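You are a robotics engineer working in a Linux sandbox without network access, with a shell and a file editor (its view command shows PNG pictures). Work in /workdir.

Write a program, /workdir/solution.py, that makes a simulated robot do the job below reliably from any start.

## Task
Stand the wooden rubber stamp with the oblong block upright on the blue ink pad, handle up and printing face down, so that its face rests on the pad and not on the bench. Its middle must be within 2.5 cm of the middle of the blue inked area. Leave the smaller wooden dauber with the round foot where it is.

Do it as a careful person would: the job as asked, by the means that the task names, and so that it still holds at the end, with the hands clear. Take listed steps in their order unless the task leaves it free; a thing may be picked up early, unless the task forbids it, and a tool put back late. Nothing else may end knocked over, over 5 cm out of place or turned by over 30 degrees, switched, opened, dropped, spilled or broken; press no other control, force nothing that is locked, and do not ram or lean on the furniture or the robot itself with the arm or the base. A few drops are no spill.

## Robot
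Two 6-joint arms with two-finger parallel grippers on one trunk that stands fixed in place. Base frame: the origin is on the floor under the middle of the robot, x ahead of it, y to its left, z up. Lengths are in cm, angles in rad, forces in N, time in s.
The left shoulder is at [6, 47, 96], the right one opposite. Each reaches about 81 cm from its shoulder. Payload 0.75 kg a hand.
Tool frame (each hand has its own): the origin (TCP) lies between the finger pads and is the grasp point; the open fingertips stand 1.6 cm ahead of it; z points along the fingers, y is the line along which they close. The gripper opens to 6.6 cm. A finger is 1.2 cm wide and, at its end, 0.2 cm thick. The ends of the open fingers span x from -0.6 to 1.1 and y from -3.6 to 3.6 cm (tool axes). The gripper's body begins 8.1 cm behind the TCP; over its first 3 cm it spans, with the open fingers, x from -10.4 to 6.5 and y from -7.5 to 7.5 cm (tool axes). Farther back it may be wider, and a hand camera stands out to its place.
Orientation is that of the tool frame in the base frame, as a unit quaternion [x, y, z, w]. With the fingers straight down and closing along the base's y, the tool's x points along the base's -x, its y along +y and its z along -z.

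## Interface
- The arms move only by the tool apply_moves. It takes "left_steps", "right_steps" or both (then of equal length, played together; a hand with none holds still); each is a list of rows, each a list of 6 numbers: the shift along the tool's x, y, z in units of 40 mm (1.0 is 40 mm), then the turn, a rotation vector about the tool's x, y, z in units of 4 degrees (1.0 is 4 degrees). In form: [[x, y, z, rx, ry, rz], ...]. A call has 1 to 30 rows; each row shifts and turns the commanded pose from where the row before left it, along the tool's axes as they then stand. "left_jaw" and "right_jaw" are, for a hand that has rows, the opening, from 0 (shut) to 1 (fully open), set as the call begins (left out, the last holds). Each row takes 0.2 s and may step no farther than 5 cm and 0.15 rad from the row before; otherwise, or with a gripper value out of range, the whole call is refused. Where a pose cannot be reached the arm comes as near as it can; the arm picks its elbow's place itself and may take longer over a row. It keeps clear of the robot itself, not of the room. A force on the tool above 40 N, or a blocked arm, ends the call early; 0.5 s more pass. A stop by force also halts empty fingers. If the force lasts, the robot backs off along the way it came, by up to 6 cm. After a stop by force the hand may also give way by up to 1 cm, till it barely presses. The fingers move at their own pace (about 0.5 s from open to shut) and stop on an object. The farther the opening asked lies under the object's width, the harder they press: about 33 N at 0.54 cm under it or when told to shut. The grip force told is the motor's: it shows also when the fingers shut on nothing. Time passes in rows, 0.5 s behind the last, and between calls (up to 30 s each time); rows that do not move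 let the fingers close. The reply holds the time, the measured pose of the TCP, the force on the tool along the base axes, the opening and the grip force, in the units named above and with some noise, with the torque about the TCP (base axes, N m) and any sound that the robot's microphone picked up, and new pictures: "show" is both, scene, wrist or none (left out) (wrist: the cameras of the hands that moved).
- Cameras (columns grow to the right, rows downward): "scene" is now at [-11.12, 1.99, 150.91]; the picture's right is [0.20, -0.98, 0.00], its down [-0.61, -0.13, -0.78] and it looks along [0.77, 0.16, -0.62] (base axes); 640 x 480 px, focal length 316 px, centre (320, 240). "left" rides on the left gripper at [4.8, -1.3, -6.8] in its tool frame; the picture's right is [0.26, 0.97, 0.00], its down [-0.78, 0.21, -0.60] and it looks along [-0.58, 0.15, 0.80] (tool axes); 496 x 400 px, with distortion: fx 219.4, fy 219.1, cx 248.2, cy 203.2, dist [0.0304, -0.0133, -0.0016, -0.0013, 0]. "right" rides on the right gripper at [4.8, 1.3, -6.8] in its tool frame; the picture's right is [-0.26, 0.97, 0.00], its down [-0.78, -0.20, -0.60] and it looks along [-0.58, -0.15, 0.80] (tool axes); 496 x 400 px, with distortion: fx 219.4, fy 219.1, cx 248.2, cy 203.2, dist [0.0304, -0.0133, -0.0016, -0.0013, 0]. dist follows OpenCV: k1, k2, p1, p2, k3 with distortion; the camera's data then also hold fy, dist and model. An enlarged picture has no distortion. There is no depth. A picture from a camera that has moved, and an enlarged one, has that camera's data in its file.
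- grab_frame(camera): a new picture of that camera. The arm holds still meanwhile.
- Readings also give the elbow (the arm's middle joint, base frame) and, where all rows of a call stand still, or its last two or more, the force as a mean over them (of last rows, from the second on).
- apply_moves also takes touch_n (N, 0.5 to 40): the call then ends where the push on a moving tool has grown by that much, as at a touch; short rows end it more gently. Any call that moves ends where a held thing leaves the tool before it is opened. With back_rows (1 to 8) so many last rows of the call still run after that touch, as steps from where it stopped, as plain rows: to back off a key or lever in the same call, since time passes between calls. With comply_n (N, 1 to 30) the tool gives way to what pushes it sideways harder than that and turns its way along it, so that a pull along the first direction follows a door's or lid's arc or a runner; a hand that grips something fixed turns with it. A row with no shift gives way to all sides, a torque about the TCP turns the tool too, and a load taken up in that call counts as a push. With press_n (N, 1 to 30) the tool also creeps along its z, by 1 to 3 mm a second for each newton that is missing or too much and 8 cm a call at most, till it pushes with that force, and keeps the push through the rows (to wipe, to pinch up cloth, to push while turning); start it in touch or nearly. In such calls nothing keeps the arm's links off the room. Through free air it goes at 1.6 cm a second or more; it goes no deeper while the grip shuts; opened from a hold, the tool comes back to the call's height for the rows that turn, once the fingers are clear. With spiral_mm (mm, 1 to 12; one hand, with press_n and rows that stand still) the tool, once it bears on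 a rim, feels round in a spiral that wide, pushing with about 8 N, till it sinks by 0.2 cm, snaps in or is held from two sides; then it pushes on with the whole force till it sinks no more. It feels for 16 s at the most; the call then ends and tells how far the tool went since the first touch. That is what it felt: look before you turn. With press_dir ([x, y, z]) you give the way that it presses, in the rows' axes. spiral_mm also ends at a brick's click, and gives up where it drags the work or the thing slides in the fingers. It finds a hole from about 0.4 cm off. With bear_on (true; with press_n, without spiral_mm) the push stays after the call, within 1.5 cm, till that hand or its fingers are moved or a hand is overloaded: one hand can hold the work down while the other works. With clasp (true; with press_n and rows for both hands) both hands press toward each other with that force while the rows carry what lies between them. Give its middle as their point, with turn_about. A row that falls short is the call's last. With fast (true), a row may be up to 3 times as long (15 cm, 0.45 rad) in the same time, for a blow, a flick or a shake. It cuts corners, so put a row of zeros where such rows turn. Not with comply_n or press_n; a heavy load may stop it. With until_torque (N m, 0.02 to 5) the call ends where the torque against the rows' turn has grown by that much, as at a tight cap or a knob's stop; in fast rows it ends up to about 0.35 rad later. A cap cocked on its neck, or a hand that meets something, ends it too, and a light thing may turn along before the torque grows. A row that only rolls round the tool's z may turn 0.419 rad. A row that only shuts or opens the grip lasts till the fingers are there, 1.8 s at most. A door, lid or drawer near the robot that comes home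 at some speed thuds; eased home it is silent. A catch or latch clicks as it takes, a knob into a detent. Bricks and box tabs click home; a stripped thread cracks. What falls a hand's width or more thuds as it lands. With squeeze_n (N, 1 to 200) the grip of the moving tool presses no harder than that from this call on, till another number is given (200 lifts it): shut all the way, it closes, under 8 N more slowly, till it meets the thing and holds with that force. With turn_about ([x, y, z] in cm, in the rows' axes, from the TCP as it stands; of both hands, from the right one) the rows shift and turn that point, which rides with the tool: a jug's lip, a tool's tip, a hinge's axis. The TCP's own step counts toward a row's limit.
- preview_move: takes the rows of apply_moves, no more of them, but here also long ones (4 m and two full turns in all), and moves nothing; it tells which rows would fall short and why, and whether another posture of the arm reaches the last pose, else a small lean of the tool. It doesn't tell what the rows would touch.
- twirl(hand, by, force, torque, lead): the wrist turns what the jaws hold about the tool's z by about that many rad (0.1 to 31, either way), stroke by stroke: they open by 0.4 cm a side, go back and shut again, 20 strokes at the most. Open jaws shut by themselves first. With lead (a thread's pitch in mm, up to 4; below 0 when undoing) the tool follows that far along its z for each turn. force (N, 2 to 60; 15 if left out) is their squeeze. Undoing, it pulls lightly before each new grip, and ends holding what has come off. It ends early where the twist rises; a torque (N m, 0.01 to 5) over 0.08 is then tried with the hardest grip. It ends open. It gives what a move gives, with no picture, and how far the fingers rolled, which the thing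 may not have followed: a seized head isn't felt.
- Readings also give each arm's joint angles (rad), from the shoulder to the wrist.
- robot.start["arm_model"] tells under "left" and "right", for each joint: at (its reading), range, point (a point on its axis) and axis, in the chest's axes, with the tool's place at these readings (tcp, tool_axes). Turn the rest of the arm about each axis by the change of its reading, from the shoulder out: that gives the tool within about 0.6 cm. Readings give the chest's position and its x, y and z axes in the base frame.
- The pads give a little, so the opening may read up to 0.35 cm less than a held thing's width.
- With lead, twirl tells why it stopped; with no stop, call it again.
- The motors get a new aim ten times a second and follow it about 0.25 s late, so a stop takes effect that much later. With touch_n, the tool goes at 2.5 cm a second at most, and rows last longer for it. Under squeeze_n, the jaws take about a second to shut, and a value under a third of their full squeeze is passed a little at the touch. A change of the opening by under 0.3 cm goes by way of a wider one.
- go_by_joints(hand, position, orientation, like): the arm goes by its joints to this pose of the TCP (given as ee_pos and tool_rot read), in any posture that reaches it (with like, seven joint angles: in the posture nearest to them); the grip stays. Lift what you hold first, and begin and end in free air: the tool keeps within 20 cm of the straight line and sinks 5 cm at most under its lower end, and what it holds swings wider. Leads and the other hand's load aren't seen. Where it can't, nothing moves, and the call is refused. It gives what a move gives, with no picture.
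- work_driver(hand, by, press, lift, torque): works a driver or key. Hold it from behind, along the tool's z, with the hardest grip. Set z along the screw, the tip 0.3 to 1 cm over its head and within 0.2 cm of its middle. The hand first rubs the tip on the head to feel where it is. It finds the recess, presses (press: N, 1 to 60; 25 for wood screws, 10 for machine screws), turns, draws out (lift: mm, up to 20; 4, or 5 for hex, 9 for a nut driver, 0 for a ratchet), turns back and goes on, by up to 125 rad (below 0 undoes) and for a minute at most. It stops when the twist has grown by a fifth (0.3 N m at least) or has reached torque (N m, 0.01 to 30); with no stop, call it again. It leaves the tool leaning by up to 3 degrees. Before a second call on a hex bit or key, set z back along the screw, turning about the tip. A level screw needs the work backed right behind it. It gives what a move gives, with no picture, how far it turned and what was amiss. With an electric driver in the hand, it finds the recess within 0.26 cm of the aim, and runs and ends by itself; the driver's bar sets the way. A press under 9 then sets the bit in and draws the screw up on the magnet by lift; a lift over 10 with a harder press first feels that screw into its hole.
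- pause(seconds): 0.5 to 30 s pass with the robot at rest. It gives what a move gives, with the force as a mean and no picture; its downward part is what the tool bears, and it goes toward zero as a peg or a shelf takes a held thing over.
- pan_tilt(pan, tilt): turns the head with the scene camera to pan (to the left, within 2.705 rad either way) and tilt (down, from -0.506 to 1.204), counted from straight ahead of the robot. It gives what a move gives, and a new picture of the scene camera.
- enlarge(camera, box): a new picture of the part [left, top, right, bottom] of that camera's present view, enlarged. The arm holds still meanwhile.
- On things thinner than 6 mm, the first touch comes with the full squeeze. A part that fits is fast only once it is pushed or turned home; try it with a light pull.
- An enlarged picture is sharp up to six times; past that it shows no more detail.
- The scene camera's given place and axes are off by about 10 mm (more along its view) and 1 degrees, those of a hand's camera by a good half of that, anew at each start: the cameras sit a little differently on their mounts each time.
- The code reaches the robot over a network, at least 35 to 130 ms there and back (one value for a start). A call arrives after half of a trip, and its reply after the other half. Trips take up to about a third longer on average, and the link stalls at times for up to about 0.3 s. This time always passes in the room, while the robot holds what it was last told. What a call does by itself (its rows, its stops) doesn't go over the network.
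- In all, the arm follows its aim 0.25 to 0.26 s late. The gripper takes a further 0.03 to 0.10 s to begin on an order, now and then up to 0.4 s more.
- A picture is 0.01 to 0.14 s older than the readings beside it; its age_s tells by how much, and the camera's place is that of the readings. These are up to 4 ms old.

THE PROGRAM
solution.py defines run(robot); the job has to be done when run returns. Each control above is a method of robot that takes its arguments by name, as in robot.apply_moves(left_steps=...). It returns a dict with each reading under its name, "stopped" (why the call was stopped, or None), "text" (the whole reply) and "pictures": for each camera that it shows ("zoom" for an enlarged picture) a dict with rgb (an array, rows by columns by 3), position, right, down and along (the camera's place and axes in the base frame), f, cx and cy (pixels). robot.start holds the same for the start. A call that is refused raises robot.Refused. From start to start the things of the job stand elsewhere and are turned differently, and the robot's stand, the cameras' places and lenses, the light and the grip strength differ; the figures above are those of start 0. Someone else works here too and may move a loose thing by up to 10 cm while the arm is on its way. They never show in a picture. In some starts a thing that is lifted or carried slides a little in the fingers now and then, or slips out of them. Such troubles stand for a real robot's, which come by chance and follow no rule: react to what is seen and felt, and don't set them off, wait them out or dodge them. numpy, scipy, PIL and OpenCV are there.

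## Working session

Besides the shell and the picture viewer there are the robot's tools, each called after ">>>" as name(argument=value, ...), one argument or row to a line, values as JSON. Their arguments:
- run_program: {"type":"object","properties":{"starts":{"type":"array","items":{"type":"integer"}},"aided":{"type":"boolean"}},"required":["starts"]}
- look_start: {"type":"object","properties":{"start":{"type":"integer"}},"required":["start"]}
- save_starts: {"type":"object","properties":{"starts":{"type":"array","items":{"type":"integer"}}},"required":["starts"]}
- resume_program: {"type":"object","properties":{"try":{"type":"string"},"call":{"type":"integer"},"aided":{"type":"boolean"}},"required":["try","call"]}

Start 0 reads:
clock: 0.0
left_ee_pos: [31.15, 27.93, 114.05]
left_tool_rot: [0.001, 1.0, 0.003, -0.003]
left_ft_force: [0.4, 0.7, 0.2]
left_torque: [0.0, -0.02, 0.01]
left_gripper_width: 6.6
left_finger_force: 0.1
left_joint angles: [0.648, -0.108, 0.0, 1.424, 0.002, 1.834, 0.646]
left_elbow: [8.1, 45.4, 126.51]
right_ee_pos: [30.06, -47.04, 115.82]
right_tool_rot: [0.002, 1.0, -0.001, -0.003]
right_ft_force: [0.2, 0.6, -0.6]
right_torque: [0.02, -0.01, -0.02]
right_gripper_width: 6.6
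right_finger_force: 0.1
right_joint angles: [0.0, -0.337, 0.0, 1.585, -0.003, 1.901, 0.002]
right_elbow: [1.68, -47.0, 126.3]
chest position: [0.01, -0.01, 96.0]
chest axes: [[1.0, 0.0, 0.0], [0.0, 1.0, 0.0], [0.0, 0.0, 1.0]]
head pan, tilt: [0.206, 0.672]
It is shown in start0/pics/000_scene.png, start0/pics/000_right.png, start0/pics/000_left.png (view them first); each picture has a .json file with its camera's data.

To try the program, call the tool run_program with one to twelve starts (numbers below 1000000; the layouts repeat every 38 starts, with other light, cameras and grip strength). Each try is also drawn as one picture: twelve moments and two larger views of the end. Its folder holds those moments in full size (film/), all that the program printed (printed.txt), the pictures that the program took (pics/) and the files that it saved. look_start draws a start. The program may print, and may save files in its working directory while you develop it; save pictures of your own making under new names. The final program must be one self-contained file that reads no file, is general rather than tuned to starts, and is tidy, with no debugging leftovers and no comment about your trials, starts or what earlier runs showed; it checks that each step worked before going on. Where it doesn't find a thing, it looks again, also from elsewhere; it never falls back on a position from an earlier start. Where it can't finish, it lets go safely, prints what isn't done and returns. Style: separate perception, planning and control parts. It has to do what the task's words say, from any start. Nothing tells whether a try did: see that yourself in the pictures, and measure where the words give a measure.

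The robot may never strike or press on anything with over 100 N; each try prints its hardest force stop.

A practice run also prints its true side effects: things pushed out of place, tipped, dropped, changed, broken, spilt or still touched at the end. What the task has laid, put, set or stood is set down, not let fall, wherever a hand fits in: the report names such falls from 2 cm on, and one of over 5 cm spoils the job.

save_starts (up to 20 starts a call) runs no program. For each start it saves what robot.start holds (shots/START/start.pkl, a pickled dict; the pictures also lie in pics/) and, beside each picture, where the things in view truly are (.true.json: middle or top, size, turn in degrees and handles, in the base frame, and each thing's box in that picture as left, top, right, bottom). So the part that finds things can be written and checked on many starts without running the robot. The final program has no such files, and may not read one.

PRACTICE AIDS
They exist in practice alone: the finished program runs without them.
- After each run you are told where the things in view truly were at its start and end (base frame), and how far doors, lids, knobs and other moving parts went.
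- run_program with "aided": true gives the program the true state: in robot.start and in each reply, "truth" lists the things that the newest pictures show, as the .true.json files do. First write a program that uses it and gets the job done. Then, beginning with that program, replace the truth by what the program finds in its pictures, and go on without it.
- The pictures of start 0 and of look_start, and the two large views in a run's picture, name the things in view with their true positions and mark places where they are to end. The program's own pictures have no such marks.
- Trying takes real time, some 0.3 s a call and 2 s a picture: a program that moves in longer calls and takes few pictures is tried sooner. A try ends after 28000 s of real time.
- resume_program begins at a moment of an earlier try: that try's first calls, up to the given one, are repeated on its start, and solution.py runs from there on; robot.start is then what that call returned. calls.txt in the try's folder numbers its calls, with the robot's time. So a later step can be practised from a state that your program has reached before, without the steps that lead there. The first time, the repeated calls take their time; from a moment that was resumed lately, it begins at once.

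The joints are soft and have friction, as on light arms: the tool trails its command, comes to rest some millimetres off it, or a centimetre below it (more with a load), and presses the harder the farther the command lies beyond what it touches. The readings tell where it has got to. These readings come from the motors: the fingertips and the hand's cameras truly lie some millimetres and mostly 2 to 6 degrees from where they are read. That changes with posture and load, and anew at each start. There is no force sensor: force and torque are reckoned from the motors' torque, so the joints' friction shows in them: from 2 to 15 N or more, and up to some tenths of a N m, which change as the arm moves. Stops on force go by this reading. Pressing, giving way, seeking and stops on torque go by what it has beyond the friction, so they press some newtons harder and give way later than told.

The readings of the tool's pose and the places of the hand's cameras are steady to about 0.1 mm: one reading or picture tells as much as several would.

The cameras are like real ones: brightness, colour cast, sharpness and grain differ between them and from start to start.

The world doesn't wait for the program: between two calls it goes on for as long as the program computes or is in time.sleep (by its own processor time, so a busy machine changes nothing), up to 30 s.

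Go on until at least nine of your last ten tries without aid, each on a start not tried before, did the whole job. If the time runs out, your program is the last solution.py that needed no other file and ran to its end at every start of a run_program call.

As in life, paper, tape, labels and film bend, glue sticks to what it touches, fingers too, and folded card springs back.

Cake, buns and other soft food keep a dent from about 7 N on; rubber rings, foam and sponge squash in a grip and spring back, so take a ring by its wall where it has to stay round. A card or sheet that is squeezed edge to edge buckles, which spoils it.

View /workdir/start0/pics/000_scene.png

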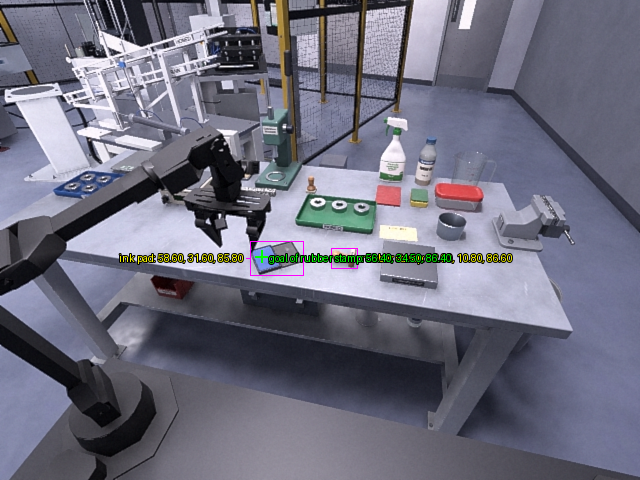

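View /workdir/start0/pics/000_right.png

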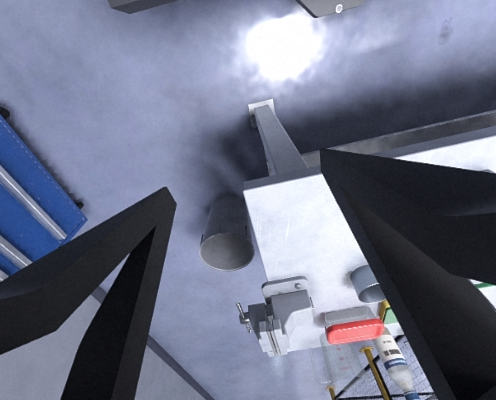

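View /workdir/start0/pics/000_left.png

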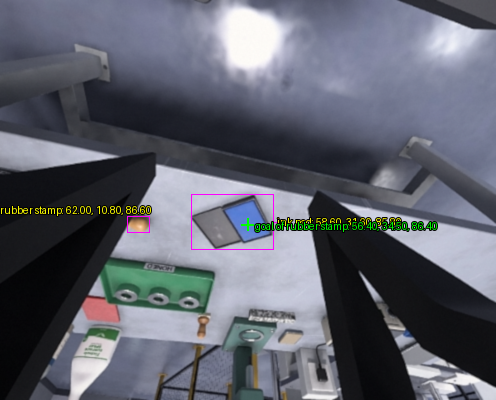

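```bash
cd /workdir; ls -laR . | head -50; for f in start0/pics/*.json; do echo $f; cat $f; echo; done; nproc; python3 -c "import cv2, scipy, numpy; print(cv2.__version__, scipy.__version__, numpy.__version__)"; pip list 2>/dev/null
```

```text
.:
total 16
drwxr-xr-x  4 agent agent 4096 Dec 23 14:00 .
drwxr-xr-x 22 root  root  4096 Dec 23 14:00 ..
drwxr-xr-x  2 agent agent 4096 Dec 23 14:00 pics
drwxr-xr-x  3 agent agent 4096 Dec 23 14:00 start0

./pics:
total 8
drwxr-xr-x 2 agent agent 4096 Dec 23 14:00 .
drwxr-xr-x 4 agent agent 4096 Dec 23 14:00 ..

./start0:
total 12
drwxr-xr-x 3 agent agent 4096 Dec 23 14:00 .
drwxr-xr-x 4 agent agent 4096 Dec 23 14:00 ..
drwxr-xr-x 2 agent agent 4096 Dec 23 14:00 pics

./start0/pics:
total 968
drwxr-xr-x 2 agent agent   4096 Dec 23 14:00 .
drwxr-xr-x 3 agent agent   4096 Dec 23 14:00 ..
-rw-r--r-- 1 agent agent    274 Jan  1  1970 000_left.json
-rw-r--r-- 1 agent agent 228672 Jan  1  1970 000_left.png
-rw-r--r-- 1 agent agent    277 Jan  1  1970 000_right.json
-rw-r--r-- 1 agent agent 265504 Jan  1  1970 000_right.png
-rw-r--r-- 1 agent agent    195 Jan  1  1970 000_scene.json
-rw-r--r-- 1 agent agent 472141 Jan  1  1970 000_scene.png
start0/pics/000_left.json
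{"position": [26.46, 26.77, 120.94], "right": [-0.2537, 0.9673, 0.0071], "down": [0.7797, 0.2002, 0.5932], "along": [0.5724, 0.156, -0.805], "f": 219.4, "cx": 248.2, "cy": 203.2, "fy": 219.1, "dist": [0.0304, -0.0133, -0.0016, -0.0013, 0], "model": "radial", "age_s": 0.041}
start0/pics/000_right.json
{"position": [25.36, -45.65, 122.6], "right": [0.2591, 0.9658, -0.0029], "down": [0.7784, -0.207, 0.5927], "along": [0.5718, -0.1559, -0.8054], "f": 219.4, "cx": 248.2, "cy": 203.2, "fy": 219.1, "dist": [0.0304, -0.0133, -0.0016, -0.0013, 0], "model": "radial", "age_s": 0.034}
start0/pics/000_scene.json
{"position": [-11.12, 1.99, 150.91], "right": [0.2037, -0.979, 0.0], "down": [-0.6093, -0.1268, -0.7827], "along": [0.7663, 0.1595, -0.6224], "f": 315.5, "cx": 320.0, "cy": 240.0, "age_s": 0.041}
2
4.12.0 1.16.1 2.3.5
```

>>> save_starts(
  starts=[0,1,2,3,4,5,6,7,8,9,10,11,12,13,14,15,16,17,18,19],
)

```text
shots/0: start.pkl, pics/000_scene.true.json, pics/000_right.true.json, pics/000_left.true.json
shots/1: start.pkl, pics/000_scene.true.json, pics/000_right.true.json, pics/000_left.true.json
shots/2: start.pkl, pics/000_scene.true.json, pics/000_right.true.json, pics/000_left.true.json
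shots/3: start.pkl, pics/000_scene.true.json, pics/000_right.true.json, pics/000_left.true.json
shots/4: start.pkl, pics/000_scene.true.json, pics/000_right.true.json, pics/000_left.true.json
shots/5: start.pkl, pics/000_scene.true.json, pics/000_right.true.json, pics/000_left.true.json
shots/6: start.pkl, pics/000_scene.true.json, pics/000_right.true.json, pics/000_left.true.json
shots/7: start.pkl, pics/000_scene.true.json, pics/000_right.true.json, pics/000_left.true.json
shots/8: start.pkl, pics/000_scene.true.json, pics/000_right.true.json, pics/000_left.true.json
shots/9: start.pkl, pics/000_scene.true.json, pics/000_right.true.json, pics/000_left.true.json
shots/10: start.pkl, pics/000_scene.true.json, pics/000_right.true.json, pics/000_left.true.json
shots/11: start.pkl, pics/000_scene.true.json, pics/000_right.true.json, pics/000_left.true.json
shots/12: start.pkl, pics/000_scene.true.json, pics/000_right.true.json, pics/000_left.true.json
shots/13: start.pkl, pics/000_scene.true.json, pics/000_right.true.json, pics/000_left.true.json
shots/14: start.pkl, pics/000_scene.true.json, pics/000_right.true.json, pics/000_left.true.json
shots/15: start.pkl, pics/000_scene.true.json, pics/000_right.true.json, pics/000_left.true.json
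shots/16: start.pkl, pics/000_scene.true.json, pics/000_right.true.json, pics/000_left.true.json
shots/17: start.pkl, pics/000_scene.true.json, pics/000_right.true.json, pics/000_left.true.json
shots/18: start.pkl, pics/000_scene.true.json, pics/000_right.true.json, pics/000_left.true.json
shots/19: start.pkl, pics/000_scene.true.json, pics/000_right.true.json, pics/000_left.true.json
```

```bash
cd /workdir; ls -R shots | head -40; cat shots/0/pics/*.true.json
```

```text
shots:
0
1
10
11
12
13
14
15
16
17
18
19
2
3
4
5
6
7
8
9

shots/0:
pics
start.pkl

shots/0/pics:
000_left.json
000_left.png
000_left.true.json
000_right.json
000_right.png
000_right.true.json
000_scene.json
000_scene.png
000_scene.true.json

shots/1:
pics
start.pkl
{"time_s": 0.0, "things": [{"name": "rubber stamp", "centre": [62.0, 10.8, 86.6], "size": [6.2, 3.2, 7.8], "yaw": 0.0, "tilt": 89, "foot_top_z": [84.9, 88.2], "handles": [[62.0, 12.9, 86.6]], "box": [127, 216, 149, 232]}, {"name": "ink pad", "top": [56.4, 34.5, 86.4], "size": [9.6, 5.8], "yaw": -143.0}, {"name": "ink pad", "centre": [58.6, 31.6, 85.8], "size": [11.0, 14.4, 1.6], "yaw": -143.0, "tilt": 0, "foot_top_z": [85.0, 86.6], "box": [191, 194, 273, 249]}]}{"time_s": 0.0, "things": [{"name": "rubber stamp", "centre": [62.0, 10.8, 86.6], "size": [6.2, 3.2, 7.8], "yaw": 0.0, "tilt": 89, "foot_top_z": [84.9, 88.2], "handles": [[62.0, 12.9, 86.6]]}, {"name": "ink pad", "top": [56.4, 34.5, 86.4], "size": [9.6, 5.8], "yaw": -143.0}, {"name": "ink pad", "centre": [58.6, 31.6, 85.8], "size": [11.0, 14.4, 1.6], "yaw": -143.0, "tilt": 0, "foot_top_z": [85.0, 86.6]}]}{"time_s": 0.0, "things": [{"name": "rubber stamp", "centre": [62.0, 10.8, 86.6], "size": [6.2, 3.2, 7.8], "yaw": 0.0, "tilt": 89, "foot_top_z": [84.9, 88.2], "handles": [[62.0, 12.9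, 86.6]], "box": [331, 248, 357, 268]}, {"name": "ink pad", "top": [56.4, 34.5, 86.4], "size": [9.6, 5.8], "yaw": -143.0}, {"name": "ink pad", "centre": [58.6, 31.6, 85.8], "size": [11.0, 14.4, 1.6], "yaw": -143.0, "tilt": 0, "foot_top_z": [85.0, 86.6], "box": [250, 241, 303, 275]}]}
```

```bash
cd /workdir; cat > summ.py <<'E'
import json,pickle,sys,glob,os
for s in sorted(int(x) for x in os.listdir('shots')):
    t=json.load(open(f'shots/{s}/pics/000_scene.true.json'))
    st=pickle.load(open(f'shots/{s}/start.pkl','rb'))
    print(s, st['left_ee_pos'], st['right_ee_pos'], st['chest position'], st['head pan, tilt'], st['pictures']['scene']['position'])
    for x in t['things']: print('    ',x)
E
python3 summ.py; python3 -c "
import pickle
st=pickle.load(open('shots/0/start.pkl','rb'))
for k,v in st.items():
    if k!='pictures': print(k,repr(v))
print({k:{a:(b if a!='rgb' else b.shape) for a,b in v.items()} for k,v in st['pictures'].items()})
"
```

```text
0 [31.15, 27.93, 114.05] [30.06, -47.04, 115.82] [0.01, -0.01, 96.0] [0.206, 0.672] [-11.12   1.99 150.91]
     {'name': 'rubber stamp', 'centre': [62.0, 10.8, 86.6], 'size': [6.2, 3.2, 7.8], 'yaw': 0.0, 'tilt': 89, 'foot_top_z': [84.9, 88.2], 'handles': [[62.0, 12.9, 86.6]], 'box': [331, 248, 357, 268]}
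     {'name': 'ink pad', 'top': [56.4, 34.5, 86.4], 'size': [9.6, 5.8], 'yaw': -143.0}
     {'name': 'ink pad', 'centre': [58.6, 31.6, 85.8], 'size': [11.0, 14.4, 1.6], 'yaw': -143.0, 'tilt': 0, 'foot_top_z': [85.0, 86.6], 'box': [250, 241, 303, 275]}
1 [27.67, 8.87, 113.89] [29.43, -19.7, 113.97] [-0.0, -0.01, 96.0] [-0.328, 0.756] [-11.84  -3.02 150.1 ]
     {'name': 'rubber stamp', 'centre': [58.6, -2.4, 88.0], 'size': [6.2, 3.2, 7.8], 'yaw': 63.0, 'tilt': 91, 'foot_top_z': [86.2, 89.8], 'handles': [[56.7, -1.3, 88.0]], 'box': [236, 224, 258, 247]}
     {'name': 'ink pad', 'top': [59.0, -3.5, 86.4], 'size': [9.6, 5.8], 'yaw': 95.0}
     {'name': 'ink pad', 'centre': [55.4, -3.8, 85.8], 'size': [11.0, 14.4, 1.6], 'yaw': 95.0, 'tilt': 0, 'foot_top_z': [85.0, 86.6], 'box': [229, 227, 276, 271]}
     {'name': 'surface plate', 'centre': [63.0, -22.2, 86.5], 'size': [16.0, 16.0, 3.0], 'yaw': -90.0, 'tilt': 0, 'foot_top_z': [85.0, 88.0], 'box': [275, 198, 335, 243]}
2 [23.34, 67.59, 113.18] [28.15, -7.15, 113.87] [-0.0, -0.01, 96.0] [0.284, 0.588] [-10.97   2.85 151.76]
     {'name': 'rubber stamp', 'centre': [54.3, 11.6, 87.1], 'size': [6.2, 3.2, 7.8], 'yaw': -8.0, 'tilt': 94, 'foot_top_z': [84.5, 89.8], 'handles': [[54.7, 13.7, 87.0]], 'box': [339, 288, 365, 310]}
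     {'name': 'ink pad', 'top': [62.4, 12.0, 86.4], 'size': [9.6, 5.8], 'yaw': 66.0}
     {'name': 'surface plate', 'centre': [56.4, -6.0, 86.5], 'size': [16.0, 16.0, 3.0], 'yaw': -90.0, 'tilt': 0, 'foot_top_z': [85.0, 88.0], 'box': [378, 280, 437, 335]}
3 [26.8, 11.08, 116.08] [28.41, -6.06, 113.87] [-0.0, 0.0, 96.0] [-0.103, 0.672] [-10.97  -1.01 150.92]
     {'name': 'rubber stamp', 'centre': [61.2, 6.1, 86.6], 'size': [6.2, 3.2, 7.8], 'yaw': 18.0, 'tilt': 89, 'foot_top_z': [84.9, 88.2], 'handles': [[60.5, 8.1, 86.6]], 'box': [262, 252, 291, 272]}
     {'name': 'ink pad', 'top': [68.4, 17.5, 86.4], 'size': [9.6, 5.8], 'yaw': 174.0}
4 [27.8, 8.56, 113.89] [25.24, -65.78, 113.12] [0.01, -0.0, 95.98] [0.218, 0.73] [-11.42   2.05 150.37]
     {'name': 'rubber stamp', 'centre': [62.0, -7.2, 86.6], 'size': [6.2, 3.2, 7.8], 'yaw': 0.0, 'tilt': 89, 'foot_top_z': [84.9, 88.2], 'handles': [[62.0, -5.0, 86.6]], 'box': [394, 231, 423, 252]}
     {'name': 'ink pad', 'top': [58.3, 15.6, 86.4], 'size': [9.6, 5.8], 'yaw': -147.0}
     {'name': 'ink pad', 'centre': [60.3, 12.6, 85.8], 'size': [11.0, 14.4, 1.6], 'yaw': -147.0, 'tilt': 0, 'foot_top_z': [85.0, 86.6], 'box': [317, 221, 363, 255]}
5 [26.46, 11.94, 113.96] [27.92, -7.88, 113.88] [0.0, 0.01, 96.01] [0.145, 0.525] [-10.46   1.48 152.39]
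     {'name': 'rubber stamp', 'centre': [57.9, 3.6, 87.5], 'size': [6.2, 3.2, 7.8], 'yaw': 0.0, 'tilt': 73, 'foot_top_z': [84.8, 90.2], 'handles': [[57.9, 5.7, 88.1]], 'box': [327, 312, 354, 335]}
     {'name': 'ink pad', 'top': [59.5, 10.8, 86.4], 'size': [9.6, 5.8], 'yaw': 90.0}
     {'name': 'ink pad', 'centre': [55.9, 10.8, 85.8], 'size': [11.0, 14.4, 1.6], 'yaw': 90.0, 'tilt': 0, 'foot_top_z': [85.0, 86.6], 'box': [289, 307, 335, 351]}
     {'name': 'surface plate', 'centre': [59.0, -16.0, 86.5], 'size': [16.0, 16.0, 3.0], 'yaw': -90.0, 'tilt': 0, 'foot_top_z': [85.0, 88.0], 'box': [381, 303, 445, 356]}
6 [29.8, 19.25, 114.03] [30.04, -47.0, 115.85] [0.01, -0.0, 96.01] [0.236, 0.66] [-11.14   2.3  151.03]
     {'name': 'rubber stamp', 'centre': [57.0, 14.1, 86.6], 'size': [6.2, 3.2, 7.8], 'yaw': 0.0, 'tilt': 89, 'foot_top_z': [84.9, 88.2], 'handles': [[57.0, 16.2, 86.6]], 'box': [328, 260, 354, 279]}
     {'name': 'ink pad', 'top': [63.4, 26.2, 86.4], 'size': [9.6, 5.8], 'yaw': 9.0}
     {'name': 'ink pad', 'centre': [62.8, 29.8, 85.8], 'size': [11.0, 14.4, 1.6], 'yaw': 9.0, 'tilt': 0, 'foot_top_z': [85.0, 86.6], 'box': [275, 239, 321, 264]}
7 [30.59, 17.88, 113.96] [28.47, -5.81, 113.85] [0.01, -0.01, 95.99] [-0.014, 0.787] [-1.1510e+01 -1.2000e-01  1.4983e+02]
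     {'name': 'rubber stamp', 'centre': [59.8, 10.5, 86.6], 'size': [6.2, 3.2, 7.8], 'yaw': -39.0, 'tilt': 89, 'foot_top_z': [84.9, 88.2], 'handles': [[61.2, 12.1, 86.6]], 'box': [277, 224, 298, 242]}
     {'name': 'ink pad', 'top': [59.9, 21.4, 86.4], 'size': [9.6, 5.8], 'yaw': 129.0}
     {'name': 'ink pad', 'centre': [57.1, 19.2, 85.8], 'size': [11.0, 14.4, 1.6], 'yaw': 129.0, 'tilt': 0, 'foot_top_z': [85.0, 86.6], 'box': [238, 220, 284, 257]}
     {'name': 'surface plate', 'centre': [59.4, -6.0, 86.5], 'size': [16.0, 16.0, 3.0], 'yaw': -90.0, 'tilt': 0, 'foot_top_z': [85.0, 88.0], 'box': [308, 215, 354, 249]}
8 [26.66, 11.57, 113.88] [26.34, -12.12, 114.01] [0.0, 0.01, 96.0] [0.223, 0.916] [-12.53   1.85 148.69]
     {'name': 'rubber stamp', 'centre': [62.0, -5.9, 86.6], 'size': [6.2, 3.2, 7.8], 'yaw': 0.0, 'tilt': 89, 'foot_top_z': [84.9, 88.2], 'handles': [[62.0, -3.8, 86.6]], 'box': [380, 171, 405, 190]}
     {'name': 'ink pad', 'top': [61.2, 15.4, 86.4], 'size': [9.6, 5.8], 'yaw': -179.0}
     {'name': 'ink pad', 'centre': [61.3, 11.8, 85.8], 'size': [11.0, 14.4, 1.6], 'yaw': -179.0, 'tilt': 0, 'foot_top_z': [85.0, 86.6], 'box': [315, 161, 361, 190]}
9 [26.57, 11.71, 113.96] [26.83, -11.16, 113.93] [0.0, -0.01, 95.99] [0.047, 0.628] [-10.74   0.48 151.34]
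     {'name': 'rubber stamp', 'centre': [62.0, 2.3, 86.6], 'size': [6.2, 3.2, 7.8], 'yaw': 0.0, 'tilt': 89, 'foot_top_z': [84.9, 88.2], 'handles': [[62.0, 4.5, 86.6]], 'box': [320, 261, 342, 278]}
     {'name': 'ink pad', 'top': [67.3, 11.9, 86.4], 'size': [9.6, 5.8], 'yaw': 85.0}
10 [27.19, 10.2, 113.89] [25.7, -65.36, 113.02] [-0.01, -0.0, 95.97] [0.122, 0.857] [-11.99   1.07 149.2 ]
     {'name': 'rubber stamp', 'centre': [65.3, -5.9, 86.6], 'size': [6.2, 3.2, 7.8], 'yaw': 0.0, 'tilt': 89, 'foot_top_z': [84.9, 88.2], 'handles': [[65.3, -3.8, 86.6]], 'box': [356, 176, 382, 195]}
     {'name': 'ink pad', 'top': [64.1, 17.3, 86.4], 'size': [9.6, 5.8], 'yaw': 77.0}
11 [26.57, 11.94, 113.87] [31.2, -16.84, 113.91] [0.02, 0.01, 96.0] [-0.255, 0.482] [-10.57  -2.64 152.84]
     {'name': 'rubber stamp', 'centre': [64.6, -6.0, 86.6], 'size': [6.2, 3.2, 7.8], 'yaw': 0.0, 'tilt': 89, 'foot_top_z': [84.9, 88.2], 'handles': [[64.6, -3.8, 86.6]], 'box': [257, 304, 282, 324]}
     {'name': 'ink pad', 'top': [65.0, 11.6, 86.4], 'size': [9.6, 5.8], 'yaw': -71.0}
12 [27.03, 10.71, 113.94] [30.98, -17.14, 113.98] [0.0, 0.01, 95.99] [-0.194, 0.735] [-11.41  -1.83 150.3 ]
     {'name': 'rubber stamp', 'centre': [58.2, -11.0, 86.6], 'size': [6.2, 3.2, 7.8], 'yaw': 0.0, 'tilt': 89, 'foot_top_z': [84.9, 88.2], 'handles': [[58.2, -8.8, 86.6]], 'box': [299, 226, 323, 244]}
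     {'name': 'ink pad', 'top': [58.1, 9.3, 86.4], 'size': [9.6, 5.8], 'yaw': -163.0}
     {'name': 'surface plate', 'centre': [59.2, -31.0, 86.5], 'size': [16.0, 16.0, 3.0], 'yaw': -90.0, 'tilt': 0, 'foot_top_z': [85.0, 88.0], 'box': [342, 209, 398, 249]}
     {'name': 'ink pad', 'centre': [59.2, 5.9, 85.8], 'size': [11.0, 14.4, 1.6], 'yaw': -163.0, 'tilt': 0, 'foot_top_z': [85.0, 86.6], 'box': [234, 227, 286, 262]}
13 [28.26, 6.72, 113.8] [30.8, -17.39, 113.93] [0.0, 0.0, 96.0] [-0.136, 0.595] [-10.69  -1.38 151.69]
     {'name': 'rubber stamp', 'centre': [67.0, -5.0, 86.8], 'size': [6.2, 3.2, 7.8], 'yaw': 1.0, 'tilt': 86, 'foot_top_z': [84.9, 88.7], 'handles': [[66.9, -2.8, 87.0]], 'box': [286, 264, 313, 284]}
     {'name': 'ink pad', 'top': [59.8, -2.4, 86.4], 'size': [9.6, 5.8], 'yaw': -77.0}
     {'name': 'ink pad', 'centre': [63.3, -1.6, 85.8], 'size': [11.0, 14.4, 1.6], 'yaw': -77.0, 'tilt': 0, 'foot_top_z': [85.0, 86.6], 'box': [271, 268, 314, 309]}
14 [28.16, 7.21, 113.91] [30.17, -18.54, 113.98] [0.01, 0.01, 96.01] [0.005, 0.552] [-1.0440e+01  6.0000e-02  1.5212e+02]
     {'name': 'rubber stamp', 'centre': [56.6, -4.5, 87.6], 'size': [6.2, 3.2, 7.8], 'yaw': -1.0, 'tilt': 81, 'foot_top_z': [84.9, 90.4], 'handles': [[56.5, -2.4, 88.0]], 'box': [326, 297, 355, 321]}
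     {'name': 'ink pad', 'top': [56.8, -2.1, 86.4], 'size': [9.6, 5.8], 'yaw': -12.0}
     {'name': 'surface plate', 'centre': [57.6, -26.0, 86.5], 'size': [16.0, 16.0, 3.0], 'yaw': -90.0, 'tilt': 0, 'foot_top_z': [85.0, 88.0], 'box': [383, 285, 456, 334]}
     {'name': 'ink pad', 'centre': [57.6, 1.5, 85.8], 'size': [11.0, 14.4, 1.6], 'yaw': -12.0, 'tilt': 0, 'foot_top_z': [85.0, 86.6], 'box': [289, 294, 346, 330]}
15 [27.8, 8.37, 113.91] [26.17, -12.58, 116.49] [0.01, 0.01, 95.98] [0.173, 0.831] [-11.9    1.54 149.42]
     {'name': 'rubber stamp', 'centre': [57.4, -6.0, 86.6], 'size': [6.2, 3.2, 7.8], 'yaw': 0.0, 'tilt': 89, 'foot_top_z': [84.9, 88.2], 'handles': [[57.4, -3.8, 86.6]], 'box': [368, 212, 391, 230]}
     {'name': 'ink pad', 'top': [55.6, 14.0, 86.4], 'size': [9.6, 5.8], 'yaw': 156.0}
     {'name': 'ink pad', 'centre': [54.1, 10.7, 85.8], 'size': [11.0, 14.4, 1.6], 'yaw': 156.0, 'tilt': 0, 'foot_top_z': [85.0, 86.6], 'box': [306, 205, 356, 241]}
16 [28.34, 6.52, 113.86] [28.34, -21.27, 114.04] [0.0, -0.0, 96.0] [-0.216, 0.778] [-11.68  -1.98 149.9 ]
     {'name': 'rubber stamp', 'centre': [58.0, -13.2, 86.8], 'size': [6.2, 3.2, 7.8], 'yaw': -4.0, 'tilt': 85, 'foot_top_z': [84.9, 88.7], 'handles': [[58.2, -11.1, 87.0]], 'box': [303, 213, 326, 230]}
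     {'name': 'ink pad', 'top': [52.1, -3.9, 86.4], 'size': [9.6, 5.8], 'yaw': -129.0}
     {'name': 'ink pad', 'centre': [54.9, -6.2, 85.8], 'size': [11.0, 14.4, 1.6], 'yaw': -129.0, 'tilt': 0, 'foot_top_z': [85.0, 86.6], 'box': [271, 216, 319, 253]}
     {'name': 'surface plate', 'centre': [58.4, -26.0, 86.5], 'size': [16.0, 16.0, 3.0], 'yaw': -90.0, 'tilt': 0, 'foot_top_z': [85.0, 88.0], 'box': [322, 198, 377, 238]}
17 [39.7, 46.91, 113.56] [30.38, -18.28, 114.01] [0.01, 0.01, 96.02] [-0.023, 0.747] [-11.29  -0.2  150.2 ]
     {'name': 'rubber stamp', 'centre': [57.2, -11.8, 86.6], 'size': [6.2, 3.2, 7.8], 'yaw': 1.0, 'tilt': 89, 'foot_top_z': [84.9, 88.2], 'handles': [[57.2, -9.7, 86.6]], 'box': [337, 233, 360, 250]}
     {'name': 'ink pad', 'top': [56.6, -2.0, 86.4], 'size': [9.6, 5.8], 'yaw': -99.0}
     {'name': 'surface plate', 'centre': [58.2, -31.0, 86.5], 'size': [16.0, 16.0, 3.0], 'yaw': -90.0, 'tilt': 0, 'foot_top_z': [85.0, 88.0], 'box': [374, 222, 431, 258]}
     {'name': 'ink pad', 'centre': [60.2, -2.6, 85.8], 'size': [11.0, 14.4, 1.6], 'yaw': -99.0, 'tilt': 0, 'foot_top_z': [85.0, 86.6], 'box': [303, 224, 338, 254]}
18 [30.68, 17.79, 114.0] [27.35, -9.8, 113.95] [-0.0, -0.01, 95.99] [0.305, 0.564] [-10.95   3.07 152.  ]
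     {'name': 'rubber stamp', 'centre': [69.1, -1.0, 86.6], 'size': [6.2, 3.2, 7.8], 'yaw': 0.0, 'tilt': 89, 'foot_top_z': [84.9, 88.2], 'handles': [[69.1, 1.2, 86.6]], 'box': [393, 274, 417, 291]}
     {'name': 'ink pad', 'top': [66.8, 16.8, 86.4], 'size': [9.6, 5.8], 'yaw': -148.0}
19 [27.83, 8.22, 113.85] [26.4, -12.06, 113.93] [0.01, 0.0, 96.0] [0.213, 0.576] [-10.75   2.15 151.87]
     {'name': 'rubber stamp', 'centre': [61.8, -1.7, 86.8], 'size': [6.2, 3.2, 7.8], 'yaw': 4.0, 'tilt': 86, 'foot_top_z': [84.9, 88.8], 'handles': [[61.7, 0.5, 87.0]], 'box': [363, 273, 385, 290]}
     {'name': 'ink pad', 'top': [56.3, 1.8, 86.4], 'size': [9.6, 5.8], 'yaw': -87.0}
     {'name': 'ink pad', 'centre': [59.9, 2.0, 85.8], 'size': [11.0, 14.4, 1.6], 'yaw': -87.0, 'tilt': 0, 'foot_top_z': [85.0, 86.6], 'box': [345, 270, 378, 302]}
stopped None
text 'clock: 0.0\nleft_ee_pos: [31.15, 27.93, 114.05]\nleft_tool_rot: [0.001, 1.0, 0.003, -0.003]\nleft_ft_force: [0.4, 0.7, 0.2]\nleft_torque: [0.0, -0.02, 0.01]\nleft_gripper_width: 6.6\nleft_finger_force: 0.1\nleft_joint angles: [0.648, -0.108, 0.0, 1.424, 0.002, 1.834, 0.646]\nleft_elbow: [8.1, 45.4, 126.51]\nright_ee_pos: [30.06, -47.04, 115.82]\nright_tool_rot: [0.002, 1.0, -0.001, -0.003]\nright_ft_force: [0.2, 0.6, -0.6]\nright_torque: [0.02, -0.01, -0.02]\nright_gripper_width: 6.6\nright_finger_force: 0.1\nright_joint angles: [0.0, -0.337, 0.0, 1.585, -0.003, 1.901, 0.002]\nright_elbow: [1.68, -47.0, 126.3]\nchest position: [0.01, -0.01, 96.0]\nchest axes: [[1.0, 0.0, 0.0], [0.0, 1.0, 0.0], [0.0, 0.0, 1.0]]\nhead pan, tilt: [0.206, 0.672]'
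clock 0.0
left_ee_pos [31.15, 27.93, 114.05]
left_tool_rot [0.001, 1.0, 0.003, -0.003]
left_ft_force [0.4, 0.7, 0.2]
left_torque [0.0, -0.02, 0.01]
left_gripper_width 6.6
left_finger_force 0.1
left_joint angles [0.648, -0.108, 0.0, 1.424, 0.002, 1.834, 0.646]
left_elbow [8.1, 45.4, 126.51]
right_ee_pos [30.06, -47.04, 115.82]
right_tool_rot [0.002, 1.0, -0.001, -0.003]
right_ft_force [0.2, 0.6, -0.6]
right_torque [0.02, -0.01, -0.02]
right_gripper_width 6.6
right_finger_force 0.1
right_joint angles [0.0, -0.337, 0.0, 1.585, -0.003, 1.901, 0.002]
right_elbow [1.68, -47.0, 126.3]
chest position [0.01, -0.01, 96.0]
chest axes [[1.0, 0.0, 0.0], [0.0, 1.0, 0.0], [0.0, 0.0, 1.0]]
head pan, tilt [0.206, 0.672]
arm_model {'left': {'at': [0.64839, -0.10786, 0.0, 1.42349, 0.00087, 1.83521, 0.6456], 'range': [[-3.05433, 3.05433], [-1.81514, 1.22173], [0.0, 0.0], [0.03491, 3.10669], [-3.05433, 3.05433], [-1.8326, 2.19911], [-3.05433, 3.05433]], 'point': [[6.0, 47.0, -4.8], [6.0, 47.0, 0.0], [6.0, 47.0, 0.0], [8.15, 45.37, 30.47], [23.57, 33.69, 35.52], [31.28, 27.85, 38.04], [31.2, 27.9, 27.57]], 'axis': [[0.0, 0.0, -1.0], [0.6038, 0.7971, 0.0], [0.0, 0.0, 0.0], [0.6038, 0.7971, 0.0], [-0.7713, 0.5843, -0.2525], [0.604, 0.797, -0.0009], [0.0078, -0.0048, 1.0]], 'slides': [False, False, False, False, False, False, False], 'tcp': [31.14, 27.94, 18.07], 'tool_axes': [[-1.0, 0.0021, 0.007], [0.0021, 1.0, 0.0048], [-0.007, 0.0048, -1.0]]}, 'right': {'at': [0.00087, -0.33615, 0.0, 1.58389, -0.00279, 1.90101, 0.00262], 'range': [[-3.05433, 3.05433], [-1.81514, 1.22173], [0.0, 0.0], [0.03491, 3.10669], [-3.05433, 3.05433], [-1.8326, 2.19911], [-3.05433, 3.05433]], 'point': [[6.0, -47.0, -4.81], [6.0, -47.0, 0.0], [6.0, -47.0, 0.0], [1.73, -47.0, 30.29], [20.69, -46.99, 36.63], [30.17, -46.98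, 39.81], [30.1, -47.01, 29.33]], 'axis': [[0.0, 0.0, 1.0], [-0.0009, 1.0, 0.0], [0.0, 0.0, 0.0], [-0.0009, 1.0, 0.0], [0.9483, 0.0008, 0.3174], [0.0, 1.0, -0.0026], [-0.0072, -0.0026, -1.0]], 'slides': [False, False, False, False, False, False, False], 'tcp': [30.04, -47.03, 19.83], 'tool_axes': [[-1.0, 0.0033, 0.0064], [0.0033, 1.0, -0.0026], [-0.0064, -0.0026, -1.0]]}}
{'scene': {'position': array([-11.12,   1.99, 150.91]), 'right': array([ 0.2037, -0.979 ,  0.    ]), 'down': array([-0.6093, -0.1268, -0.7827]), 'along': array([ 0.7663,  0.1595, -0.6224]), 'f': 315.5, 'cx': 320.0, 'cy': 240.0, 'age_s': 0.041, 'rgb': (480, 640, 3)}, 'right': {'position': array([ 25.36, -45.65, 122.6 ]), 'right': array([ 0.2591,  0.9658, -0.0029]), 'down': array([ 0.7784, -0.207 ,  0.5927]), 'along': array([ 0.5718, -0.1559, -0.8054]), 'f': 219.4, 'cx': 248.2, 'cy': 203.2, 'fy': 219.1, 'dist': array([ 0.0304, -0.0133, -0.0016, -0.0013,  0.    ]), 'model': 'radial', 'age_s': 0.034, 'rgb': (400, 496, 3)}, 'left': {'position': array([ 26.46,  26.77, 120.94]), 'right': array([-0.2537,  0.9673,  0.0071]), 'down': array([0.7797, 0.2002, 0.5932]), 'along': array([ 0.5724,  0.156 , -0.805 ]), 'f': 219.4, 'cx': 248.2, 'cy': 203.2, 'fy': 219.1, 'dist': array([ 0.0304, -0.0133, -0.0016, -0.0013,  0.    ]), 'model': 'radial', 'age_s': 0.041, 'rgb': (400, 496, 3)}}
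```

```bash
cd /workdir; mkdir -p tmp; python3 -c "
import cv2,numpy as np
for k in range(0,20,6):
    ims=[cv2.imread(f'shots/{s}/pics/000_scene.png') if s<20 else np.zeros((480,640,3),np.uint8) for s in range(k,k+6)]
    cv2.imwrite(f'tmp/m{k}.png',np.vstack([np.hstack(ims[:3]),np.hstack(ims[3:])]))
"
```

```text
(no output)
```

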